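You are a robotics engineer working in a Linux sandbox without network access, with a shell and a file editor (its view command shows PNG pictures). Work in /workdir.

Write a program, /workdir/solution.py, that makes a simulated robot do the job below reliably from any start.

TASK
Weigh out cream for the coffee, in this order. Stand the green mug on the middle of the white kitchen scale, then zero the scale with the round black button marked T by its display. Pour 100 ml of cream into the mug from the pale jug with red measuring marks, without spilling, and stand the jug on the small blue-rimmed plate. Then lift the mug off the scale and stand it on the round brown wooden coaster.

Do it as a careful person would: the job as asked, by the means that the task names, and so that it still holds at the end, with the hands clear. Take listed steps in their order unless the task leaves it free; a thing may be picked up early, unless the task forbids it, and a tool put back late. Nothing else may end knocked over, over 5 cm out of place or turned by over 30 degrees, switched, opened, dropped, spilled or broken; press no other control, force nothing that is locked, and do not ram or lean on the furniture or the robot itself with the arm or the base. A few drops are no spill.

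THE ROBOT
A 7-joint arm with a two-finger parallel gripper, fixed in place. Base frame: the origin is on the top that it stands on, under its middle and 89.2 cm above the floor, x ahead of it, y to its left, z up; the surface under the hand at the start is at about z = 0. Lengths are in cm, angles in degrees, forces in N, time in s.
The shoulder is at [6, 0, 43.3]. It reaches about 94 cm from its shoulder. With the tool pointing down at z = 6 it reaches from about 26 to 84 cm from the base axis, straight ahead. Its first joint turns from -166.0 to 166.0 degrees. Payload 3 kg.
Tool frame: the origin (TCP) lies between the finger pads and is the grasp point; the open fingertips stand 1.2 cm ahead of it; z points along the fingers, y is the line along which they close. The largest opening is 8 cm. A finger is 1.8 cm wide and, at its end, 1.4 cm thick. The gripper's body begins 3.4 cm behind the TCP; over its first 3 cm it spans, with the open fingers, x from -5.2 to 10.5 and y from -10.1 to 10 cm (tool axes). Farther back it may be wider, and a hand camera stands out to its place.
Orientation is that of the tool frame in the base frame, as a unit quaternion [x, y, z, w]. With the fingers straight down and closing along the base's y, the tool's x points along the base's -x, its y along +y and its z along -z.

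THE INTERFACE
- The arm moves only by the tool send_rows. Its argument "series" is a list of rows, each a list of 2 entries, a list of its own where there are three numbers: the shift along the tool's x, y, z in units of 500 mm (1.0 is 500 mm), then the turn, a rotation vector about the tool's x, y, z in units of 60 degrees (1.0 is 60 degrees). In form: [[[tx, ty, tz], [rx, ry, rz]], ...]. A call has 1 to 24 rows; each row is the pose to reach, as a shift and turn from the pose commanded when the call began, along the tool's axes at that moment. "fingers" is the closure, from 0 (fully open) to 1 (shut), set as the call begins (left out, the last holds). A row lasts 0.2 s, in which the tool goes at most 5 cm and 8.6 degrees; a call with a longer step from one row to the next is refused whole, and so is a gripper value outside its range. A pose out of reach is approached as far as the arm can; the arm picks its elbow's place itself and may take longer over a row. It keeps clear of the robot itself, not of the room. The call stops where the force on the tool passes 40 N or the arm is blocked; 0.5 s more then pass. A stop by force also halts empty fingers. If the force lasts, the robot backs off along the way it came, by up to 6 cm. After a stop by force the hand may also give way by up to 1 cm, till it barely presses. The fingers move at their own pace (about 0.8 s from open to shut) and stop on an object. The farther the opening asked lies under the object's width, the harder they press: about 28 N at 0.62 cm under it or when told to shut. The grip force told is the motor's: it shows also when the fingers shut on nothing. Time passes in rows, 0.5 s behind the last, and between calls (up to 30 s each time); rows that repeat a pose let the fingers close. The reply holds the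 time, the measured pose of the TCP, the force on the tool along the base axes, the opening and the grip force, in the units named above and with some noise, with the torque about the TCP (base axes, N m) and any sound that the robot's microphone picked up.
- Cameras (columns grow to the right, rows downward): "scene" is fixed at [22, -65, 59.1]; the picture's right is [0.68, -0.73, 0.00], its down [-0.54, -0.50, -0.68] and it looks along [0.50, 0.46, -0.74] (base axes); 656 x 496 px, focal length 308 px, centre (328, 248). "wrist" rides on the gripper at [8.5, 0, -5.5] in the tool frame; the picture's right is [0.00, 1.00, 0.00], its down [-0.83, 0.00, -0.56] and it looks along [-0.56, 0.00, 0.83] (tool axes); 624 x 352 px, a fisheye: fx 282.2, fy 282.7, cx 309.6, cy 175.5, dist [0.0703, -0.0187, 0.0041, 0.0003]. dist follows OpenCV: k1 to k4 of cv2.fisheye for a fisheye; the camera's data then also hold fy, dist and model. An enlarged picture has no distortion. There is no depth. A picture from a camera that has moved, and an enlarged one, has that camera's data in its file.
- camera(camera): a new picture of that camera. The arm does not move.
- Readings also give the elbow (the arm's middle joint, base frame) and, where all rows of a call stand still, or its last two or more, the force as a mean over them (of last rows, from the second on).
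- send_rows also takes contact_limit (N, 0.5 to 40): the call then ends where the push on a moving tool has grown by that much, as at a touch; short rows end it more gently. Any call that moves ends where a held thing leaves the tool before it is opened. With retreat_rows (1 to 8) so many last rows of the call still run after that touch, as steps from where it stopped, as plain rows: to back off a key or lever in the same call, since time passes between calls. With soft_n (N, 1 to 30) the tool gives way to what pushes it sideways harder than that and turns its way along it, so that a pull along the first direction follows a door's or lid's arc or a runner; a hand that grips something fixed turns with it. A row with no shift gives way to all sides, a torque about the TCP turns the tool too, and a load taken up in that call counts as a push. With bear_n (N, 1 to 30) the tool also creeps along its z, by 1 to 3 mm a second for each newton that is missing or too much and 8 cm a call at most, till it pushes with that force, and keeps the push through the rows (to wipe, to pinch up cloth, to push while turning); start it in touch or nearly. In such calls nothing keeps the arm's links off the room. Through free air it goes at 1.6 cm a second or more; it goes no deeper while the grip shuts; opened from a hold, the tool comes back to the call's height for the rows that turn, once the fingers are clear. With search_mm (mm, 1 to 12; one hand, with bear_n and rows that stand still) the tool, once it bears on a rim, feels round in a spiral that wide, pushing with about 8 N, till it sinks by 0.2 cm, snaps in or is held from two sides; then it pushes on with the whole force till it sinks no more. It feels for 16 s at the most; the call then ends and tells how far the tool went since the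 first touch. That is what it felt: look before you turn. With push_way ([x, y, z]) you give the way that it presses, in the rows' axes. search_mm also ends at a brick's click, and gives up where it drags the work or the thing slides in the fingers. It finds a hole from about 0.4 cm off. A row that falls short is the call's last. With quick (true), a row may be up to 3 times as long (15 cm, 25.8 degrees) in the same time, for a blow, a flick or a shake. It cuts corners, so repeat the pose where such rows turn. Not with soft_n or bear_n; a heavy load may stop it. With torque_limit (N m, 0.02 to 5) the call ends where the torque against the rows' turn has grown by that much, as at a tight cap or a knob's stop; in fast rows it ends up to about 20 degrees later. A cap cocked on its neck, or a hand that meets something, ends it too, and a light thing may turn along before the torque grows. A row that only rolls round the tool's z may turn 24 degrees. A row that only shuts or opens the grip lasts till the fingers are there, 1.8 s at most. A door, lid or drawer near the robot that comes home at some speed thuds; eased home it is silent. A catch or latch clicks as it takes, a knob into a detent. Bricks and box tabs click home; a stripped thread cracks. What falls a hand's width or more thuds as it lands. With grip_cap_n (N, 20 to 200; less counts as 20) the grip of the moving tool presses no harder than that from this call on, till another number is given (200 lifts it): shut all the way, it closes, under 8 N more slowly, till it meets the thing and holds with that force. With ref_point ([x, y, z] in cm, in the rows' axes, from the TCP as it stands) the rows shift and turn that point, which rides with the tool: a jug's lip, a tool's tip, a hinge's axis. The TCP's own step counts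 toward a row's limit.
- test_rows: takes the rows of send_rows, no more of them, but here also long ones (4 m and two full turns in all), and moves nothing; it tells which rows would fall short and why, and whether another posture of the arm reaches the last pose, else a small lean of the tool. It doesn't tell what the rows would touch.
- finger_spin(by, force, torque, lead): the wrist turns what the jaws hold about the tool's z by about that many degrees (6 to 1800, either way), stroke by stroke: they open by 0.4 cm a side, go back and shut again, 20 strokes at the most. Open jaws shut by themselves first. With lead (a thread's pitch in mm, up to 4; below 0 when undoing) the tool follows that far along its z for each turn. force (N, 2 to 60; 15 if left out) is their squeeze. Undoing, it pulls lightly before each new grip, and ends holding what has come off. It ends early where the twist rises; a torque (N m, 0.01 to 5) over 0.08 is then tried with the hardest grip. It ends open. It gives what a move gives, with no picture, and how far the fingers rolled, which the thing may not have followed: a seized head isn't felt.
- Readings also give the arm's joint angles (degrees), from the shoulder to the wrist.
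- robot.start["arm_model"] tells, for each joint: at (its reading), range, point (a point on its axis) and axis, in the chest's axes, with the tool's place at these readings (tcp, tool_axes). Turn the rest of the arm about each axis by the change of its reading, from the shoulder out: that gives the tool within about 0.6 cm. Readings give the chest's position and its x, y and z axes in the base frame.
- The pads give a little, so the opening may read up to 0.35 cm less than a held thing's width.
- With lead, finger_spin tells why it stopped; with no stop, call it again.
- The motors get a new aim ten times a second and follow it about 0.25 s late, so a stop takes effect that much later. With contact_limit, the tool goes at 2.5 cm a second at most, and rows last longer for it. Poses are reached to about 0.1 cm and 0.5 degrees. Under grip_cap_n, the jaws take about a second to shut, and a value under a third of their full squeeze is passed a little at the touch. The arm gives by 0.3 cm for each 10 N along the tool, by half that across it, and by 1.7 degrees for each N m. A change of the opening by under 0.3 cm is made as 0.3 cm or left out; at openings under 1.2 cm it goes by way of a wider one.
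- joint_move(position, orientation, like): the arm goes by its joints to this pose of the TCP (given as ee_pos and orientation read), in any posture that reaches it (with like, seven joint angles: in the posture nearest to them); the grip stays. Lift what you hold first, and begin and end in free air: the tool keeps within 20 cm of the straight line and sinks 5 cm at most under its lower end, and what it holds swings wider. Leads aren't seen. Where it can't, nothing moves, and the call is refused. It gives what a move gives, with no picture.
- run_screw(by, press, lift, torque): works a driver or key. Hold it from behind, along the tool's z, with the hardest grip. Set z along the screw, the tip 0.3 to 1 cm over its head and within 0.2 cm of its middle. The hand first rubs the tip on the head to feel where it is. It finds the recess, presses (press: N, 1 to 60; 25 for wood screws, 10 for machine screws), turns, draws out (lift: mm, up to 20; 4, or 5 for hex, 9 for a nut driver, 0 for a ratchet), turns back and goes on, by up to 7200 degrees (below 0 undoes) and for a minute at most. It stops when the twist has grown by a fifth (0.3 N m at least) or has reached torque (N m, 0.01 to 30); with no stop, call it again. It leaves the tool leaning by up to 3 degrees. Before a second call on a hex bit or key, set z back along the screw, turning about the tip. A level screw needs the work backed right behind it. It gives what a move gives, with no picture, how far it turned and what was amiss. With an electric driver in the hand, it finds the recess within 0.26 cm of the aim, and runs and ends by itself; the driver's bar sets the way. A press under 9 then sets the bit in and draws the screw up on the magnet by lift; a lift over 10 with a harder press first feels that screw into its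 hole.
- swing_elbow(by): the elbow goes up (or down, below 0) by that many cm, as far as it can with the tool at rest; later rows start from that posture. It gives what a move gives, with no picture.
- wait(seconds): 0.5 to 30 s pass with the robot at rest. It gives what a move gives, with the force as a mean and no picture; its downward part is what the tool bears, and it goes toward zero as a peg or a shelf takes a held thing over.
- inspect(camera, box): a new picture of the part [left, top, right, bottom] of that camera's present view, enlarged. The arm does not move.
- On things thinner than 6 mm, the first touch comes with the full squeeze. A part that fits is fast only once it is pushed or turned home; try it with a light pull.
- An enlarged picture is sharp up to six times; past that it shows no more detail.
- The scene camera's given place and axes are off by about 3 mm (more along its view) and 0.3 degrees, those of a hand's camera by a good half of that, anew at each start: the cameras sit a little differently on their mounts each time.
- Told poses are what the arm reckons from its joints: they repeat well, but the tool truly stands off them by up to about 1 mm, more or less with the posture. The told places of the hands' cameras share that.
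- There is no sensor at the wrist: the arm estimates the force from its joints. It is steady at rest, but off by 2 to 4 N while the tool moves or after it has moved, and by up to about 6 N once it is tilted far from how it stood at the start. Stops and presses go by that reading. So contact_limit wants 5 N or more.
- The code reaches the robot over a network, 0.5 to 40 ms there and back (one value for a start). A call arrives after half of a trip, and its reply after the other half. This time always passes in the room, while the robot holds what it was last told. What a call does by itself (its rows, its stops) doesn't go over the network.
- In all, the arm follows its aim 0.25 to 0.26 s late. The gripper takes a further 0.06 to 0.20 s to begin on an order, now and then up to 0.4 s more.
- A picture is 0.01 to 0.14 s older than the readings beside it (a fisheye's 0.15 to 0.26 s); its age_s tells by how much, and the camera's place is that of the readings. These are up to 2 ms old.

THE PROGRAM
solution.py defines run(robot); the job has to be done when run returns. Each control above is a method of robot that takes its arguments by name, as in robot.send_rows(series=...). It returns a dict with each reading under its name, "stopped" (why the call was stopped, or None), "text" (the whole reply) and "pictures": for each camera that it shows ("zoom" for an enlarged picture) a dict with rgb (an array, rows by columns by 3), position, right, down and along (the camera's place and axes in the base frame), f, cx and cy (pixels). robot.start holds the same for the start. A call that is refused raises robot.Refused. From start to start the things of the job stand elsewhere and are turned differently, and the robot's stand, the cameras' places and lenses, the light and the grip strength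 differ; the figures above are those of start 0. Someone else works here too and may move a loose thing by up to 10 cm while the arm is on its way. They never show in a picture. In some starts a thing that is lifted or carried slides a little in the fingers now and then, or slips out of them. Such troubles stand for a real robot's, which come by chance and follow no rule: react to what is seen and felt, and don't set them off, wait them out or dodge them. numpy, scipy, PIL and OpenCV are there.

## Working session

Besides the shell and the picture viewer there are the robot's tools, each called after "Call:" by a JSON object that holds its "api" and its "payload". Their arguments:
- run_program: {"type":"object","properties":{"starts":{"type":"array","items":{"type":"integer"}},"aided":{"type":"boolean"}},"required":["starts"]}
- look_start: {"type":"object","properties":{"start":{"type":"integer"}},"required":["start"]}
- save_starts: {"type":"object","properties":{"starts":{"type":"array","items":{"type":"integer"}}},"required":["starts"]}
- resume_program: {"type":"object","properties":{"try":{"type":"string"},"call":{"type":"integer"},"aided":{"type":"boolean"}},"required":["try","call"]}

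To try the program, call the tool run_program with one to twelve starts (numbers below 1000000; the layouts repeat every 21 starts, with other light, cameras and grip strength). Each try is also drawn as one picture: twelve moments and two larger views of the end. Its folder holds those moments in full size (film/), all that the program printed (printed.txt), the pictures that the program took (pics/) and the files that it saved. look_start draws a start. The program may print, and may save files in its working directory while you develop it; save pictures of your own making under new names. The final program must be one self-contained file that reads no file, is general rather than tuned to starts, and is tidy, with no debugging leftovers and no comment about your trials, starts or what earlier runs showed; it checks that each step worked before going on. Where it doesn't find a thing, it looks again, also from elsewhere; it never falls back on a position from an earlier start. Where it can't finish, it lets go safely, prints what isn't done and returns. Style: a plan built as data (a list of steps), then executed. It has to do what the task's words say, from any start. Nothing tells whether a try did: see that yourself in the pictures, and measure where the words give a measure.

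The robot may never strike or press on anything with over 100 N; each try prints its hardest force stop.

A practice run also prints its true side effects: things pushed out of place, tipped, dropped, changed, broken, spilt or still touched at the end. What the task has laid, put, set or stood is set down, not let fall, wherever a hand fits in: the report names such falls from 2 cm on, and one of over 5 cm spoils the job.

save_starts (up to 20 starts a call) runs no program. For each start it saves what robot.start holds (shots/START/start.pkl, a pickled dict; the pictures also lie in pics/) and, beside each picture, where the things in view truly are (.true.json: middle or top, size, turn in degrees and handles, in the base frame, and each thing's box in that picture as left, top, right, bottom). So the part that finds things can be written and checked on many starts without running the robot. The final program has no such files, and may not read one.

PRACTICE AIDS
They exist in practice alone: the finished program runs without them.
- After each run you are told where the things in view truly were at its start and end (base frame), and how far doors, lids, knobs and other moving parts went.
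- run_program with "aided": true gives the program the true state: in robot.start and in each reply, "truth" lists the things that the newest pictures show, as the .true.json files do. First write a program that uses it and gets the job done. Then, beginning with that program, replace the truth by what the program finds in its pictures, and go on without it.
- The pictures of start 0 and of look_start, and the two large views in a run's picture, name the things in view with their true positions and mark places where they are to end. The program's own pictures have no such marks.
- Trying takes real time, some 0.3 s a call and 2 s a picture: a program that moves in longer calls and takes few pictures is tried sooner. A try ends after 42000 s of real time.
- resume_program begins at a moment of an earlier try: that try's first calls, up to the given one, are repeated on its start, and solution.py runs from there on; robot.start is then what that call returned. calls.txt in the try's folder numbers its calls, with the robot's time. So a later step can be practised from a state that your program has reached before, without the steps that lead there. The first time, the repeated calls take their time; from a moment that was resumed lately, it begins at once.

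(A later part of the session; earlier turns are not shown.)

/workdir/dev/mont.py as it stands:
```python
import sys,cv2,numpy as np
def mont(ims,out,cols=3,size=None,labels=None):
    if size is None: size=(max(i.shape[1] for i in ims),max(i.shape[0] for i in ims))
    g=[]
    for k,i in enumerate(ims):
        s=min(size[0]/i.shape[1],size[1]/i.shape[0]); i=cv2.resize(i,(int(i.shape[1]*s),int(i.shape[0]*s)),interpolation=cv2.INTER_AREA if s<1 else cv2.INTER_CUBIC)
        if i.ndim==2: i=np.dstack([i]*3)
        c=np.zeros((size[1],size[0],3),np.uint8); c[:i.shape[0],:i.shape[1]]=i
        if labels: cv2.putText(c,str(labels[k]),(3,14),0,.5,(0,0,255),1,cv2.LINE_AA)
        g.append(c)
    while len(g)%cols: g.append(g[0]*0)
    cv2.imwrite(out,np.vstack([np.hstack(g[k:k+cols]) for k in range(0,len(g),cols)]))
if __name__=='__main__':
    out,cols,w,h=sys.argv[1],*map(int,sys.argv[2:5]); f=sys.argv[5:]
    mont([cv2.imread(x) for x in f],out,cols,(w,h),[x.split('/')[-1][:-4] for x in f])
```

View /workdir/dev/m.png

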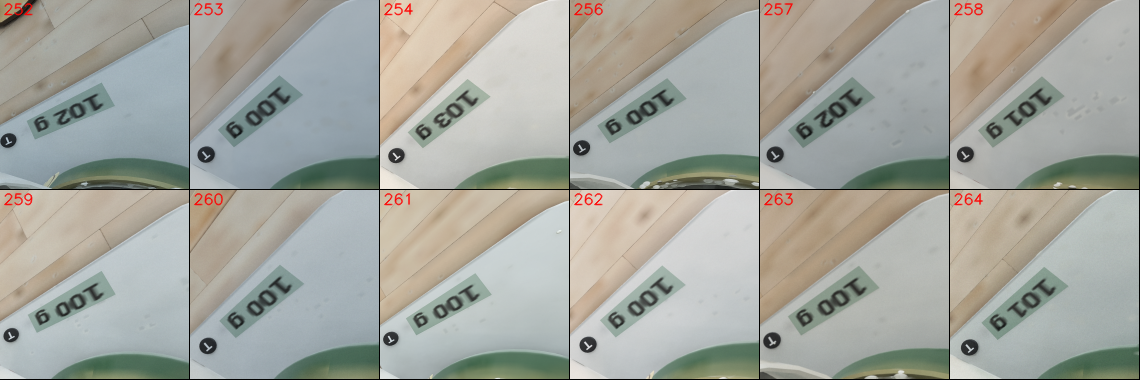

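View /workdir/dev/m2.png

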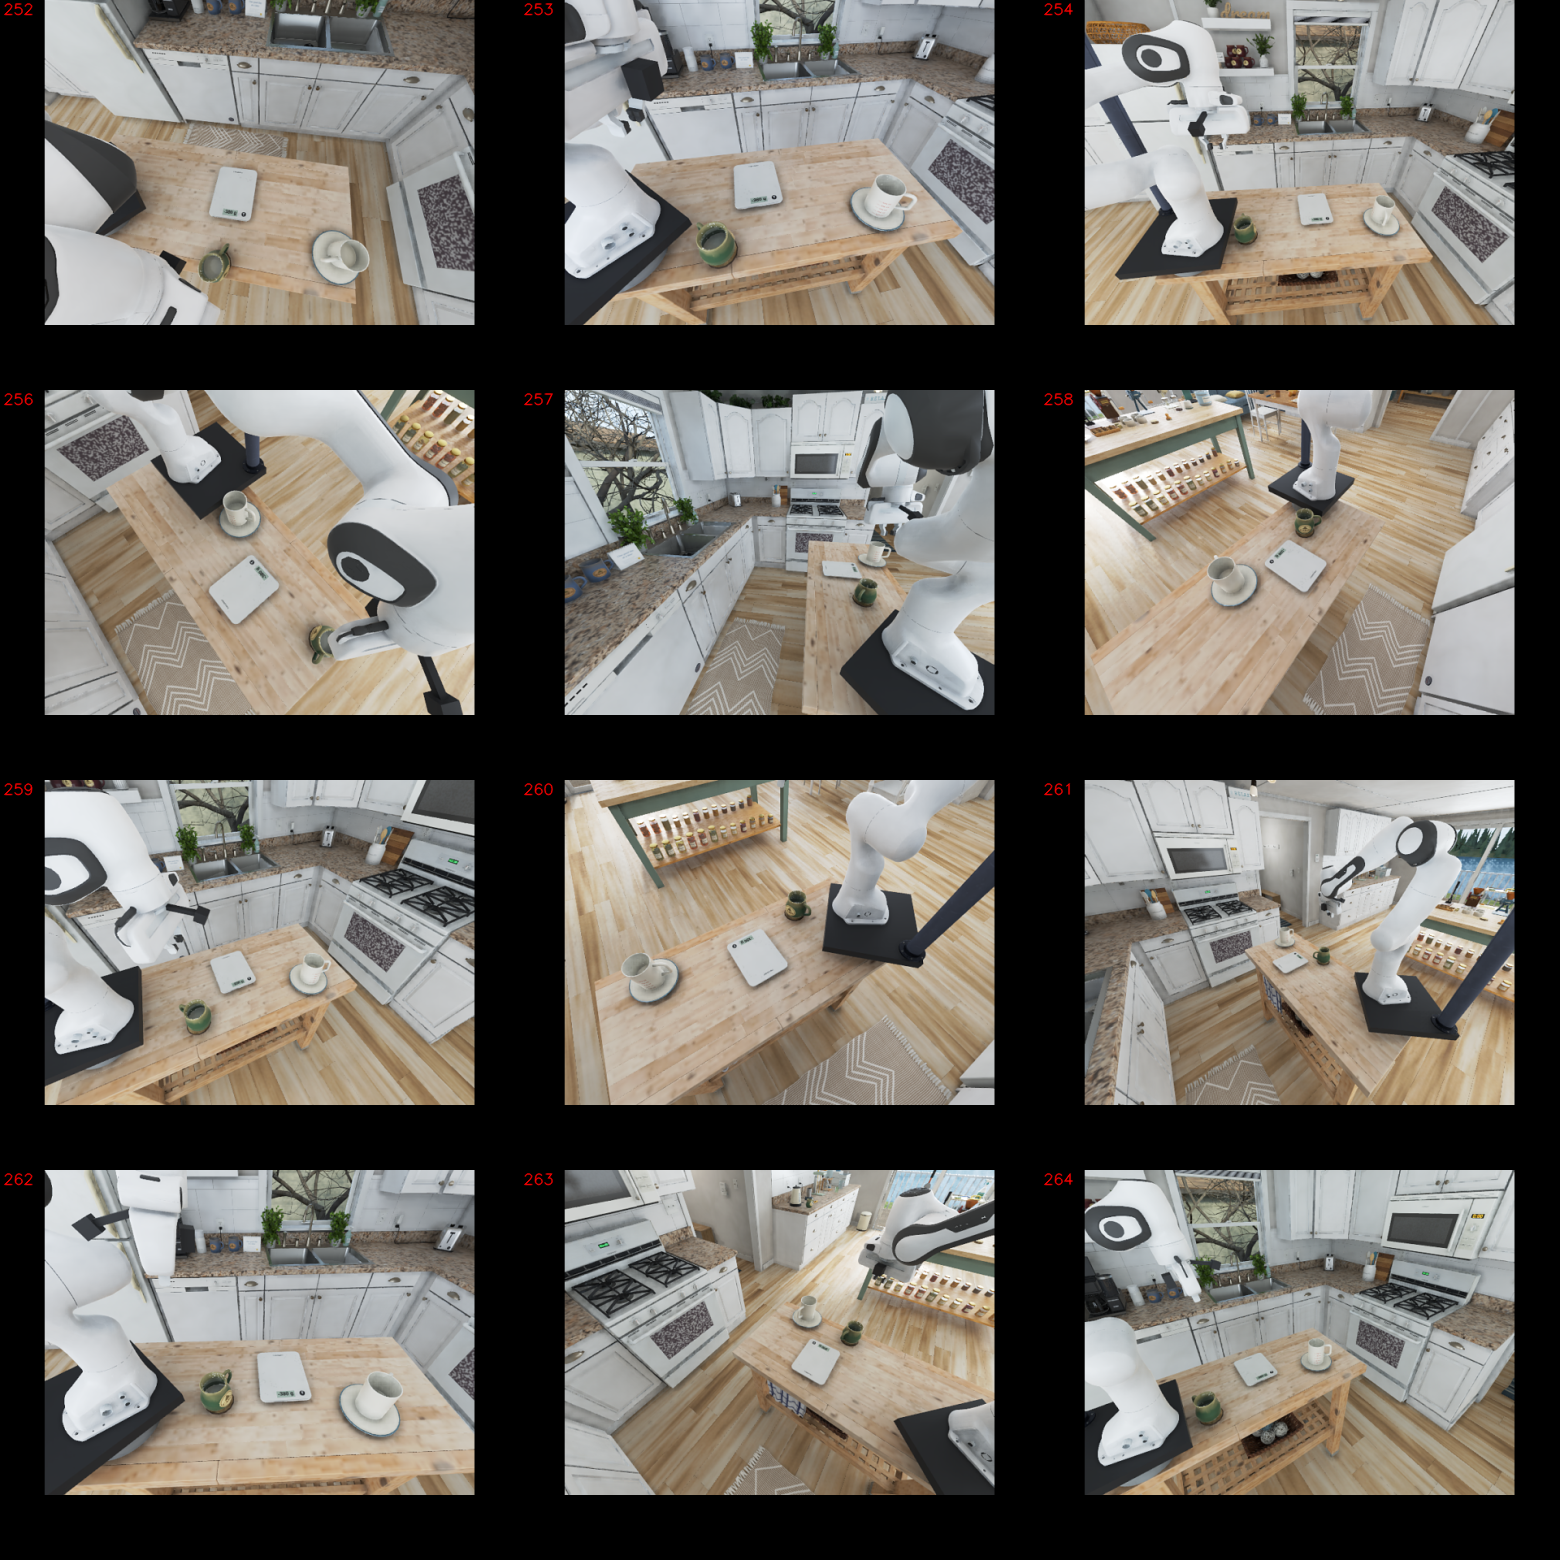

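Call:
{"api": "run_program", "payload": {"starts": [265,266,267,268,269,270,271,272,273,274,275,277]}}

```text
start 265: the program ran to its end; ended at 196 s after 162 calls; force stops 0; side effects: none; picture: runs/025_start265/film.png
truly, at the start (base frame, cm): green mug middle [23.7, 25.1, 4.9], turned 64.0 degrees; kitchen scale pan top [46.1, 15.1, 1.8], turned 0.0 degrees; kitchen scale tare button middle [51.6, 4.7, 1.9], slid to -0.0 (shut 0.0, open 0.2); pitcher of cream middle [74.0, 27.6, 6.0], turned 179.0 degrees; used side plate middle [68.7, 4.9, 1.0], turned -93.0 degrees; birch coaster middle [22.0, 6.9, 0.4], turned -92.0 degrees; kitchen scale middle [46.1, 13.3, 0.9], turned 0.0 degrees
truly, at the end (base frame, cm): green mug middle [22.2, 7.9, 5.7], turned 65.0 degrees; kitchen scale pan top [46.1, 15.1, 1.8], turned 0.0 degrees; kitchen scale tare button middle [51.6, 4.7, 1.9], slid to -0.0 (shut 0.0, open 0.2); pitcher of cream middle [70.3, 6.4, 7.9], turned 57.0 degrees; used side plate middle [68.7, 4.9, 1.0], turned -93.0 degrees; birch coaster middle [22.0, 6.9, 0.4], turned -92.0 degrees
truly, parts that move: kitchen scale tare button slides from 0 (shut) to 2 (open) mm: -0 at the start, -0 to 1.2 on the way, -0 at the end
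Done: find the things.
Done: stand the mug on the middle of the scale.
Done: zero the scale.
The scale shows 99 g of cream.
Done: pour 100 ml of cream into the mug.
Done: stand the jug on the plate.
Done: stand the mug on the coaster.
Done: see that all is as it should be.

start 266: the program ran to its end; ended at 256 s after 200 calls; force stops 0; side effects: none; picture: runs/025_start266/film.png
truly, at the start (base frame, cm): green mug middle [26.3, 28.8, 4.9], turned 119.0 degrees; kitchen scale pan top [49.8, 20.1, 1.8], turned 0.0 degrees; kitchen scale tare button middle [55.3, 9.7, 1.9], slid to -0.0 (shut 0.0, open 0.2); pitcher of cream middle [70.1, 3.9, 6.0], turned -171.0 degrees; used side plate middle [93.0, 6.2, 1.0], turned -10.0 degrees; birch coaster middle [25.9, 1.8, 0.4], turned -156.0 degrees; kitchen scale middle [49.8, 18.3, 0.9], turned 0.0 degrees
truly, at the end (base frame, cm): green mug middle [24.6, 2.7, 5.7], turned 126.0 degrees; kitchen scale pan top [49.8, 20.1, 1.8], turned 0.0 degrees; kitchen scale tare button middle [55.3, 9.7, 1.9], slid to -0.0 (shut 0.0, open 0.2); pitcher of cream middle [94.2, 8.4, 7.9], turned 59.0 degrees; used side plate middle [93.0, 6.2, 1.0], turned -10.0 degrees; birch coaster middle [25.9, 1.8, 0.4], turned -156.0 degrees
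truly, parts that move: kitchen scale tare button slides from 0 (shut) to 2 (open) mm: -0 at the start, -0 to 1.4 on the way, -0 at the end
Done: find the things.
Trying to stand the mug on the middle of the scale: the mug is no longer where it was.
Done: stand the mug on the middle of the scale.
Done: zero the scale.
The scale shows 100 g of cream.
Done: pour 100 ml of cream into the mug.
Done: stand the jug on the plate.
Trying to stand the mug on the coaster: the mug has slid down in the fingers.
Done: stand the mug on the coaster.
Done: see that all is as it should be.

start 267: the program ran to its end; ended at 189 s after 163 calls; force stops 0; side effects: none; picture: runs/025_start267/film.png
truly, at the start (base frame, cm): green mug middle [18.6, 32.2, 4.9], turned -172.0 degrees; kitchen scale pan top [39.7, 20.1, 1.8], turned 0.0 degrees; kitchen scale tare button middle [45.2, 9.7, 1.9], slid to -0.0 (shut 0.0, open 0.2); pitcher of cream middle [58.9, 33.0, 6.0], turned 27.0 degrees; used side plate middle [76.7, -1.5, 1.0], turned 49.0 degrees; birch coaster middle [22.0, 12.5, 0.4], turned 76.0 degrees; kitchen scale middle [39.7, 18.3, 0.9], turned 0.0 degrees
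truly, at the end (base frame, cm): green mug middle [21.4, 13.1, 5.7], turned 114.0 degrees; kitchen scale pan top [39.7, 20.1, 1.8], turned 0.0 degrees; kitchen scale tare button middle [45.2, 9.7, 1.9], slid to -0.0 (shut 0.0, open 0.2); pitcher of cream middle [78.6, -0.2, 7.9], turned 43.0 degrees; used side plate middle [76.7, -1.5, 1.0], turned 49.0 degrees; birch coaster middle [22.0, 12.5, 0.4], turned 76.0 degrees
truly, parts that move: kitchen scale tare button slides from 0 (shut) to 2 (open) mm: -0 at the start, -0 to 1.6 on the way, -0 at the end
Done: find the things.
Done: stand the mug on the middle of the scale.
Done: zero the scale.
The scale shows 99 g of cream.
Done: pour 100 ml of cream into the mug.
Done: stand the jug on the plate.
Done: stand the mug on the coaster.
Done: see that all is as it should be.

start 268: the program ran to its end; ended at 188 s after 162 calls; force stops 0; side effects: none; picture: runs/025_start268/film.png
truly, at the start (base frame, cm): green mug middle [49.6, -49.6, 4.9], turned -33.0 degrees; kitchen scale pan top [36.3, -36.5, 1.8], turned 135.0 degrees; kitchen scale tare button middle [39.8, -25.2, 1.9], slid to -0.0 (shut 0.0, open 0.2); pitcher of cream middle [22.8, -22.0, 6.0], turned 115.0 degrees; used side plate middle [33.9, -3.4, 1.0], turned -146.0 degrees; birch coaster middle [63.3, -60.2, 0.4], turned 58.0 degrees
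truly, at the end (base frame, cm): green mug middle [64.5, -60.8, 5.7], turned -23.0 degrees; kitchen scale pan top [36.3, -36.5, 1.8], turned 135.0 degrees; kitchen scale tare button middle [39.8, -25.2, 1.9], slid to -0.0 (shut 0.0, open 0.2); pitcher of cream middle [35.2, -1.0, 7.9], turned 66.0 degrees; used side plate middle [33.9, -3.4, 1.0], turned -146.0 degrees; birch coaster middle [63.3, -60.2, 0.4], turned 58.0 degrees
truly, parts that move: kitchen scale tare button slides from 0 (shut) to 2 (open) mm: -0 at the start, -0 to 1.5 on the way, -0 at the end
Done: find the things.
Done: stand the mug on the middle of the scale.
Done: zero the scale.
The scale shows 98 g of cream.
Done: pour 100 ml of cream into the mug.
Done: stand the jug on the plate.
Done: stand the mug on the coaster.
Done: see that all is as it should be.

start 269: the program ran to its end; ended at 207 s after 164 calls; force stops 0; side effects: none; picture: runs/025_start269/film.png
truly, at the start (base frame, cm): green mug middle [44.4, -8.0, 4.9], turned 151.0 degrees; kitchen scale pan top [59.1, -30.7, 1.8], turned -45.0 degrees; pitcher of cream middle [74.5, -39.5, 6.0], turned -145.0 degrees; used side plate middle [60.0, -62.3, 1.0], turned -130.0 degrees; birch coaster middle [20.2, -24.2, 0.4], turned -121.0 degrees
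truly, at the end (base frame, cm): green mug middle [20.8, -22.2, 5.7], turned 72.0 degrees; kitchen scale pan top [59.1, -30.7, 1.8], turned -45.0 degrees; kitchen scale tare button middle [55.6, -41.9, 1.9], slid to -0.0 (shut 0.0, open 0.2); pitcher of cream middle [59.1, -60.4, 7.9], turned 126.0 degrees; used side plate middle [60.0, -62.3, 1.0], turned -130.0 degrees; birch coaster middle [20.2, -24.2, 0.4], turned -121.0 degrees
truly, parts that move: kitchen scale tare button slides from 0 (shut) to 2 (open) mm: -0 at the start, -0 to 1 on the way, -0 at the end
Done: find the things.
Done: stand the mug on the middle of the scale.
Done: zero the scale.
The scale shows 100 g of cream.
Done: pour 100 ml of cream into the mug.
Done: stand the jug on the plate.
Done: stand the mug on the coaster.
Done: see that all is as it should be.

start 270: the program ran to its end; ended at 197 s after 160 calls; force stops 0; side effects: none; picture: runs/025_start270/film.png
truly, at the start (base frame, cm): green mug middle [28.1, 31.7, 4.9], turned -67.0 degrees; kitchen scale pan top [51.8, 20.1, 1.8], turned 0.0 degrees; kitchen scale tare button middle [57.3, 9.7, 1.9], slid to -0.0 (shut 0.0, open 0.2); pitcher of cream middle [83.6, 29.0, 6.0], turned -178.0 degrees; used side plate middle [79.8, 9.8, 1.0], turned -167.0 degrees; birch coaster middle [25.8, 14.8, 0.4], turned 97.0 degrees; kitchen scale middle [51.8, 18.3, 0.9], turned 0.0 degrees
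truly, at the end (base frame, cm): green mug middle [26.0, 16.3, 5.7], turned 72.0 degrees; kitchen scale pan top [51.8, 20.1, 1.8], turned 0.0 degrees; kitchen scale tare button middle [57.3, 9.7, 1.9], slid to -0.0 (shut 0.0, open 0.2); pitcher of cream middle [79.9, 11.9, 7.9], turned 93.0 degrees; used side plate middle [79.8, 9.8, 1.0], turned -167.0 degrees; birch coaster middle [25.8, 14.8, 0.4], turned 97.0 degrees
truly, parts that move: kitchen scale tare button slides from 0 (shut) to 2 (open) mm: -0 at the start, -0 to 1.3 on the way, -0 at the end
Done: find the things.
Done: stand the mug on the middle of the scale.
Done: zero the scale.
The scale shows 100 g of cream.
Done: pour 100 ml of cream into the mug.
Done: stand the jug on the plate.
Done: stand the mug on the coaster.
Done: see that all is as it should be.

start 271: the program ran to its end; ended at 77 s after 43 calls; force stops 0; side effects: none; picture: runs/025_start271/film.png
truly, at the start (base frame, cm): green mug middle [21.4, 12.1, 4.9], turned 89.0 degrees; kitchen scale pan top [40.7, 10.1, 1.8], turned 0.0 degrees; kitchen scale tare button middle [46.2, -0.3, 1.9], slid to -0.0 (shut 0.0, open 0.2); pitcher of cream middle [69.1, 18.4, 6.0], turned 18.0 degrees; used side plate middle [81.6, -11.3, 1.0], turned -7.0 degrees; birch coaster middle [13.5, -16.4, 0.4], turned -157.0 degrees; kitchen scale middle [40.7, 8.3, 0.9], turned 0.0 degrees
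truly, at the end (base frame, cm): green mug middle [21.4, 12.1, 4.9], turned 89.0 degrees; kitchen scale pan top [40.7, 10.1, 1.8], turned 0.0 degrees; pitcher of cream middle [69.1, 18.4, 6.0], turned 18.0 degrees; used side plate middle [81.6, -11.3, 1.0], turned -7.0 degrees; birch coaster middle [13.5, -16.4, 0.4], turned -157.0 degrees
truly, parts that move: kitchen scale tare button slides from 0 (shut) to 2 (open) mm: -0 at the start, -0 to -0 on the way, -0 at the end
Trying to find the things: the coaster is not to be seen standing anywhere.
Not done: find the things; stand the mug on the middle of the scale; zero the scale; pour 100 ml of cream into the mug; stand the jug on the plate; stand the mug on the coaster; see that all is as it should be.

start 272: the program ran to its end; ended at 229 s after 181 calls; force stops 0; side effects: none; picture: runs/025_start272/film.png
truly, at the start (base frame, cm): green mug middle [27.4, 19.1, 4.9], turned 116.0 degrees; kitchen scale pan top [56.3, 15.1, 1.8], turned 0.0 degrees; kitchen scale tare button middle [61.8, 4.7, 1.9], slid to -0.0 (shut 0.0, open 0.2); pitcher of cream middle [86.9, 26.3, 6.0], turned 163.0 degrees; used side plate middle [81.0, 4.7, 1.0], turned 140.0 degrees; birch coaster middle [53.5, -10.6, 0.4], turned -62.0 degrees; kitchen scale middle [56.3, 13.3, 0.9], turned 0.0 degrees
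truly, at the end (base frame, cm): green mug middle [52.8, -9.0, 5.7], turned 116.0 degrees; kitchen scale pan top [56.3, 15.1, 1.8], turned 0.0 degrees; kitchen scale tare button middle [61.8, 4.7, 1.9], slid to -0.0 (shut 0.0, open 0.2); pitcher of cream middle [82.8, 3.0, 7.9], turned -39.0 degrees; used side plate middle [81.0, 4.7, 1.0], turned 140.0 degrees; birch coaster middle [53.5, -10.6, 0.4], turned -62.0 degrees; kitchen scale middle [56.3, 13.3, 0.9], turned 0.0 degrees
truly, parts that move: kitchen scale tare button slides from 0 (shut) to 2 (open) mm: -0 at the start, -0 to 1.5 on the way, -0 at the end
Done: find the things.
Done: stand the mug on the middle of the scale.
Done: zero the scale.
Trying to pour 100 ml of cream into the mug: a move was cut short (stopped in row 14: the held thing left the tool; the commanded pose is now the measured one).
The scale shows 101 g of cream.
Done: pour 100 ml of cream into the mug.
Done: stand the jug on the plate.
Done: stand the mug on the coaster.
Done: see that all is as it should be.

start 273: the program ran to its end; ended at 191 s after 164 calls; force stops 0; side effects: none; picture: runs/025_start273/film.png
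truly, at the start (base frame, cm): green mug middle [34.5, 0.9, 4.9], turned 5.0 degrees; kitchen scale pan top [46.2, -24.8, 1.8], turned -45.0 degrees; kitchen scale tare button middle [42.7, -36.0, 1.9], slid to -0.0 (shut 0.0, open 0.2); pitcher of cream middle [53.3, -47.1, 6.0], turned 9.0 degrees; used side plate middle [60.9, -68.4, 1.0], turned -137.0 degrees; birch coaster middle [25.2, -44.5, 0.4], turned 52.0 degrees
truly, at the end (base frame, cm): green mug middle [27.0, -44.5, 5.7], turned 8.0 degrees; kitchen scale pan top [46.2, -24.8, 1.8], turned -45.0 degrees; kitchen scale tare button middle [42.7, -36.0, 1.9], slid to -0.0 (shut 0.0, open 0.2); pitcher of cream middle [59.3, -67.9, 7.9], turned 165.0 degrees; used side plate middle [60.9, -68.4, 1.0], turned -137.0 degrees; birch coaster middle [25.2, -44.5, 0.4], turned 52.0 degrees
truly, parts that move: kitchen scale tare button slides from 0 (shut) to 2 (open) mm: -0 at the start, -0 to 1.1 on the way, -0 at the end
Done: find the things.
Done: stand the mug on the middle of the scale.
Done: zero the scale.
The scale shows 102 g of cream.
Done: pour 100 ml of cream into the mug.
Done: stand the jug on the plate.
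Done: stand the mug on the coaster.
Done: see that all is as it should be.

start 274: the program ran to its end; ended at 195 s after 163 calls; force stops 0; side effects: none; picture: runs/025_start274/film.png
truly, at the start (base frame, cm): green mug middle [30.5, 9.3, 4.9], turned -96.0 degrees; kitchen scale pan top [42.4, -13.9, 1.8], turned -45.0 degrees; kitchen scale tare button middle [38.9, -25.2, 1.9], slid to -0.0 (shut 0.0, open 0.2); pitcher of cream middle [50.8, -29.9, 6.0], turned -97.0 degrees; used side plate middle [55.4, -56.9, 1.0], turned 88.0 degrees; birch coaster middle [15.1, -22.8, 0.4], turned 22.0 degrees; kitchen scale middle [41.1, -15.2, 0.9], turned -45.0 degrees
truly, at the end (base frame, cm): green mug middle [15.8, -20.9, 5.7], turned 67.0 degrees; kitchen scale pan top [42.4, -13.9, 1.8], turned -45.0 degrees; kitchen scale tare button middle [38.9, -25.2, 1.9], slid to -0.0 (shut 0.0, open 0.2); pitcher of cream middle [55.4, -58.9, 7.9], turned -79.0 degrees; used side plate middle [55.4, -56.9, 1.0], turned 88.0 degrees; birch coaster middle [15.1, -22.8, 0.4], turned 22.0 degrees
truly, parts that move: kitchen scale tare button slides from 0 (shut) to 2 (open) mm: -0 at the start, -0 to 1.5 on the way, -0 at the end
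Done: find the things.
Done: stand the mug on the middle of the scale.
Done: zero the scale.
The scale shows 101 g of cream.
Done: pour 100 ml of cream into the mug.
Done: stand the jug on the plate.
Done: stand the mug on the coaster.
Done: see that all is as it should be.

start 275: the program ran to its end; ended at 83 s after 47 calls; force stops 0; side effects: none; picture: runs/025_start275/film.png
truly, at the start (base frame, cm): green mug middle [26.1, 29.2, 4.9], turned 148.0 degrees; kitchen scale pan top [56.0, 20.1, 1.8], turned 0.0 degrees; kitchen scale tare button middle [61.5, 9.7, 1.9], slid to -0.0 (shut 0.0, open 0.2); pitcher of cream middle [75.9, 32.8, 6.0], turned -97.0 degrees; used side plate middle [88.7, 5.6, 1.0], turned 90.0 degrees; birch coaster middle [21.2, 4.7, 0.4], turned -30.0 degrees
truly, at the end (base frame, cm): green mug middle [26.1, 29.2, 4.9], turned 148.0 degrees; kitchen scale pan top [56.0, 20.1, 1.8], turned 0.0 degrees; pitcher of cream middle [75.9, 32.8, 6.0], turned -97.0 degrees; used side plate middle [88.7, 5.6, 1.0], turned 90.0 degrees; birch coaster middle [21.2, 4.7, 0.4], turned -30.0 degrees
truly, parts that move: kitchen scale tare button slides from 0 (shut) to 2 (open) mm: -0 at the start, -0 to -0 on the way, -0 at the end
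Trying to find the things: the jug is not to be seen standing anywhere.
Not done: find the things; stand the mug on the middle of the scale; zero the scale; pour 100 ml of cream into the mug; stand the jug on the plate; stand the mug on the coaster; see that all is as it should be.

start 277: the program ran to its end; ended at 195 s after 165 calls; force stops 0; side effects: none; picture: runs/025_start277/film.png
truly, at the start (base frame, cm): green mug middle [30.0, 71.7, 4.9], turned 99.0 degrees; kitchen scale pan top [20.1, 52.3, 1.8], turned -90.0 degrees; pitcher of cream middle [27.8, 19.9, 6.0], turned 40.0 degrees; used side plate middle [1.1, 28.7, 1.0], turned 153.0 degrees; birch coaster middle [9.1, 84.0, 0.4], turned 121.0 degrees
truly, at the end (base frame, cm): green mug middle [10.3, 84.0, 5.7], turned 13.0 degrees; kitchen scale pan top [20.1, 52.3, 1.8], turned -90.0 degrees; kitchen scale tare button middle [9.7, 46.8, 1.9], slid to -0.0 (shut 0.0, open 0.2); pitcher of cream middle [1.0, 30.1, 7.9], turned 98.0 degrees; used side plate middle [1.1, 28.7, 1.0], turned 153.0 degrees; birch coaster middle [9.1, 84.0, 0.4], turned 121.0 degrees; kitchen scale middle [18.3, 52.3, 0.9], turned -90.0 degrees
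truly, parts that move: kitchen scale tare button slides from 0 (shut) to 2 (open) mm: -0 at the start, -0 to 0.9 on the way, -0 at the end
Done: find the things.
Done: stand the mug on the middle of the scale.
Done: zero the scale.
The scale shows 100 g of cream.
Done: pour 100 ml of cream into the mug.
Done: stand the jug on the plate.
Done: stand the mug on the coaster.
Done: see that all is as it should be.
```

```bash
cd /workdir && cmp solution.py dev/solution_024.py; for s in 271 275; do ls runs/025_start$s/pics/*.png | xargs -n1 basename | tr '\n' ' '; echo; cut -c1-150 runs/025_start$s/calls.txt; done; cat runs/025_start271/pics/000_wrist.json; python3 dev/mont.py dev/m.png 4 420 270 $(ls runs/025_start271/pics/*.png); python3 dev/mont.py dev/m2.png 4 420 270 $(ls runs/025_start275/pics/*.png)
```

```text
000_scene.png 000_wrist.png 001_scene.png 002_wrist.png 005_wrist.png 006_scene.png 008_wrist.png 012_wrist.png 016_wrist.png 019_scene.png 020_wrist.png 023_wrist.png 027_scene.png 028_wrist.png 030_wrist.png 034_scene.png 035_wrist.png 037_wrist.png 041_scene.png 042_wrist.png 044_wrist.png 048_scene.png 049_wrist.png 
1 0.0 s camera
2 0.1 s camera
3 9.7 s joint_move
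4 9.7 s camera
5 9.9 s camera
6 14.3 s joint_move
7 14.3 s camera
8 18.3 s joint_move
9 20.9 s joint_move
10 20.9 s camera
11 25.3 s joint_move
12 27.9 s joint_move
13 27.9 s camera
14 31.1 s joint_move
15 31.1 s camera
16 31.2 s camera
17 36.2 s joint_move
18 36.2 s camera
19 38.9 s joint_move
20 41.5 s joint_move
21 41.5 s camera
22 41.5 s camera
23 45.4 s joint_move
24 45.4 s camera
25 48.2 s joint_move
26 50.2 s joint_move
27 50.3 s camera
28 50.3 s camera
29 54.2 s joint_move
30 54.3 s camera
31 57.2 s joint_move
32 59.8 s joint_move
33 59.8 s camera
34 59.9 s camera
35 64.8 s joint_move
36 64.8 s camera
37 67.7 s joint_move
38 69.6 s joint_move
39 69.7 s camera
40 69.7 s camera
41 73.5 s wait
42 76.2 s send_rows
43 77.3 s send_rows
000_scene.png 000_wrist.png 001_scene.png 002_wrist.png 005_wrist.png 006_scene.png 008_wrist.png 012_wrist.png 015_wrist.png 018_wrist.png 022_wrist.png 024_scene.png 025_wrist.png 029_wrist.png 032_scene.png 033_wrist.png 037_wrist.png 039_scene.png 040_wrist.png 044_wrist.png 046_scene.png 047_wrist.png 049_scene.png 050_wrist.png 053_wrist.png 
1 0.0 s camera
2 0.1 s camera
3 10.6 s joint_move
4 10.6 s camera
5 10.8 s camera
6 14.7 s joint_move
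7 14.7 s camera
8 19.2 s joint_move
9 21.3 s joint_move
10 21.3 s camera
11 24.7 s joint_move
12 24.7 s camera
13 31.4 s joint_move
14 31.5 s camera
15 35.0 s joint_move
16 37.2 s joint_move
17 37.2 s camera
18 39.9 s joint_move
19 39.9 s camera
20 40.0 s camera
21 44.3 s joint_move
22 46.3 s joint_move
23 46.3 s camera
24 48.1 s joint_move
25 50.2 s joint_move
26 50.2 s camera
27 50.3 s camera
28 54.8 s joint_move
29 57.5 s joint_move
30 57.5 s camera
31 59.0 s joint_move
32 59.0 s camera
33 59.0 s camera
34 64.0 s joint_move
35 66.2 s joint_move
36 66.2 s camera
37 67.8 s joint_move
38 67.9 s camera
39 67.9 s camera
40 72.5 s joint_move
41 72.5 s camera
42 72.5 s camera
43 78.0 s joint_move
44 78.0 s camera
45 80.1 s wait
46 82.0 s send_rows
47 83.1 s send_rows
{"position": [38.36, 15.33, 40.92], "right": [0.0017, 1.0, -0.0002], "down": [0.827, -0.0013, 0.5622], "along": [0.5622, -0.0012, -0.827], "f": 282.2, "cx": 309.6, "cy": 175.5, "fy": 282.7, "dist": [0.0703, -0.0187, 0.0041, 0.0003], "model": "fisheye", "age_s": 0.233}
```

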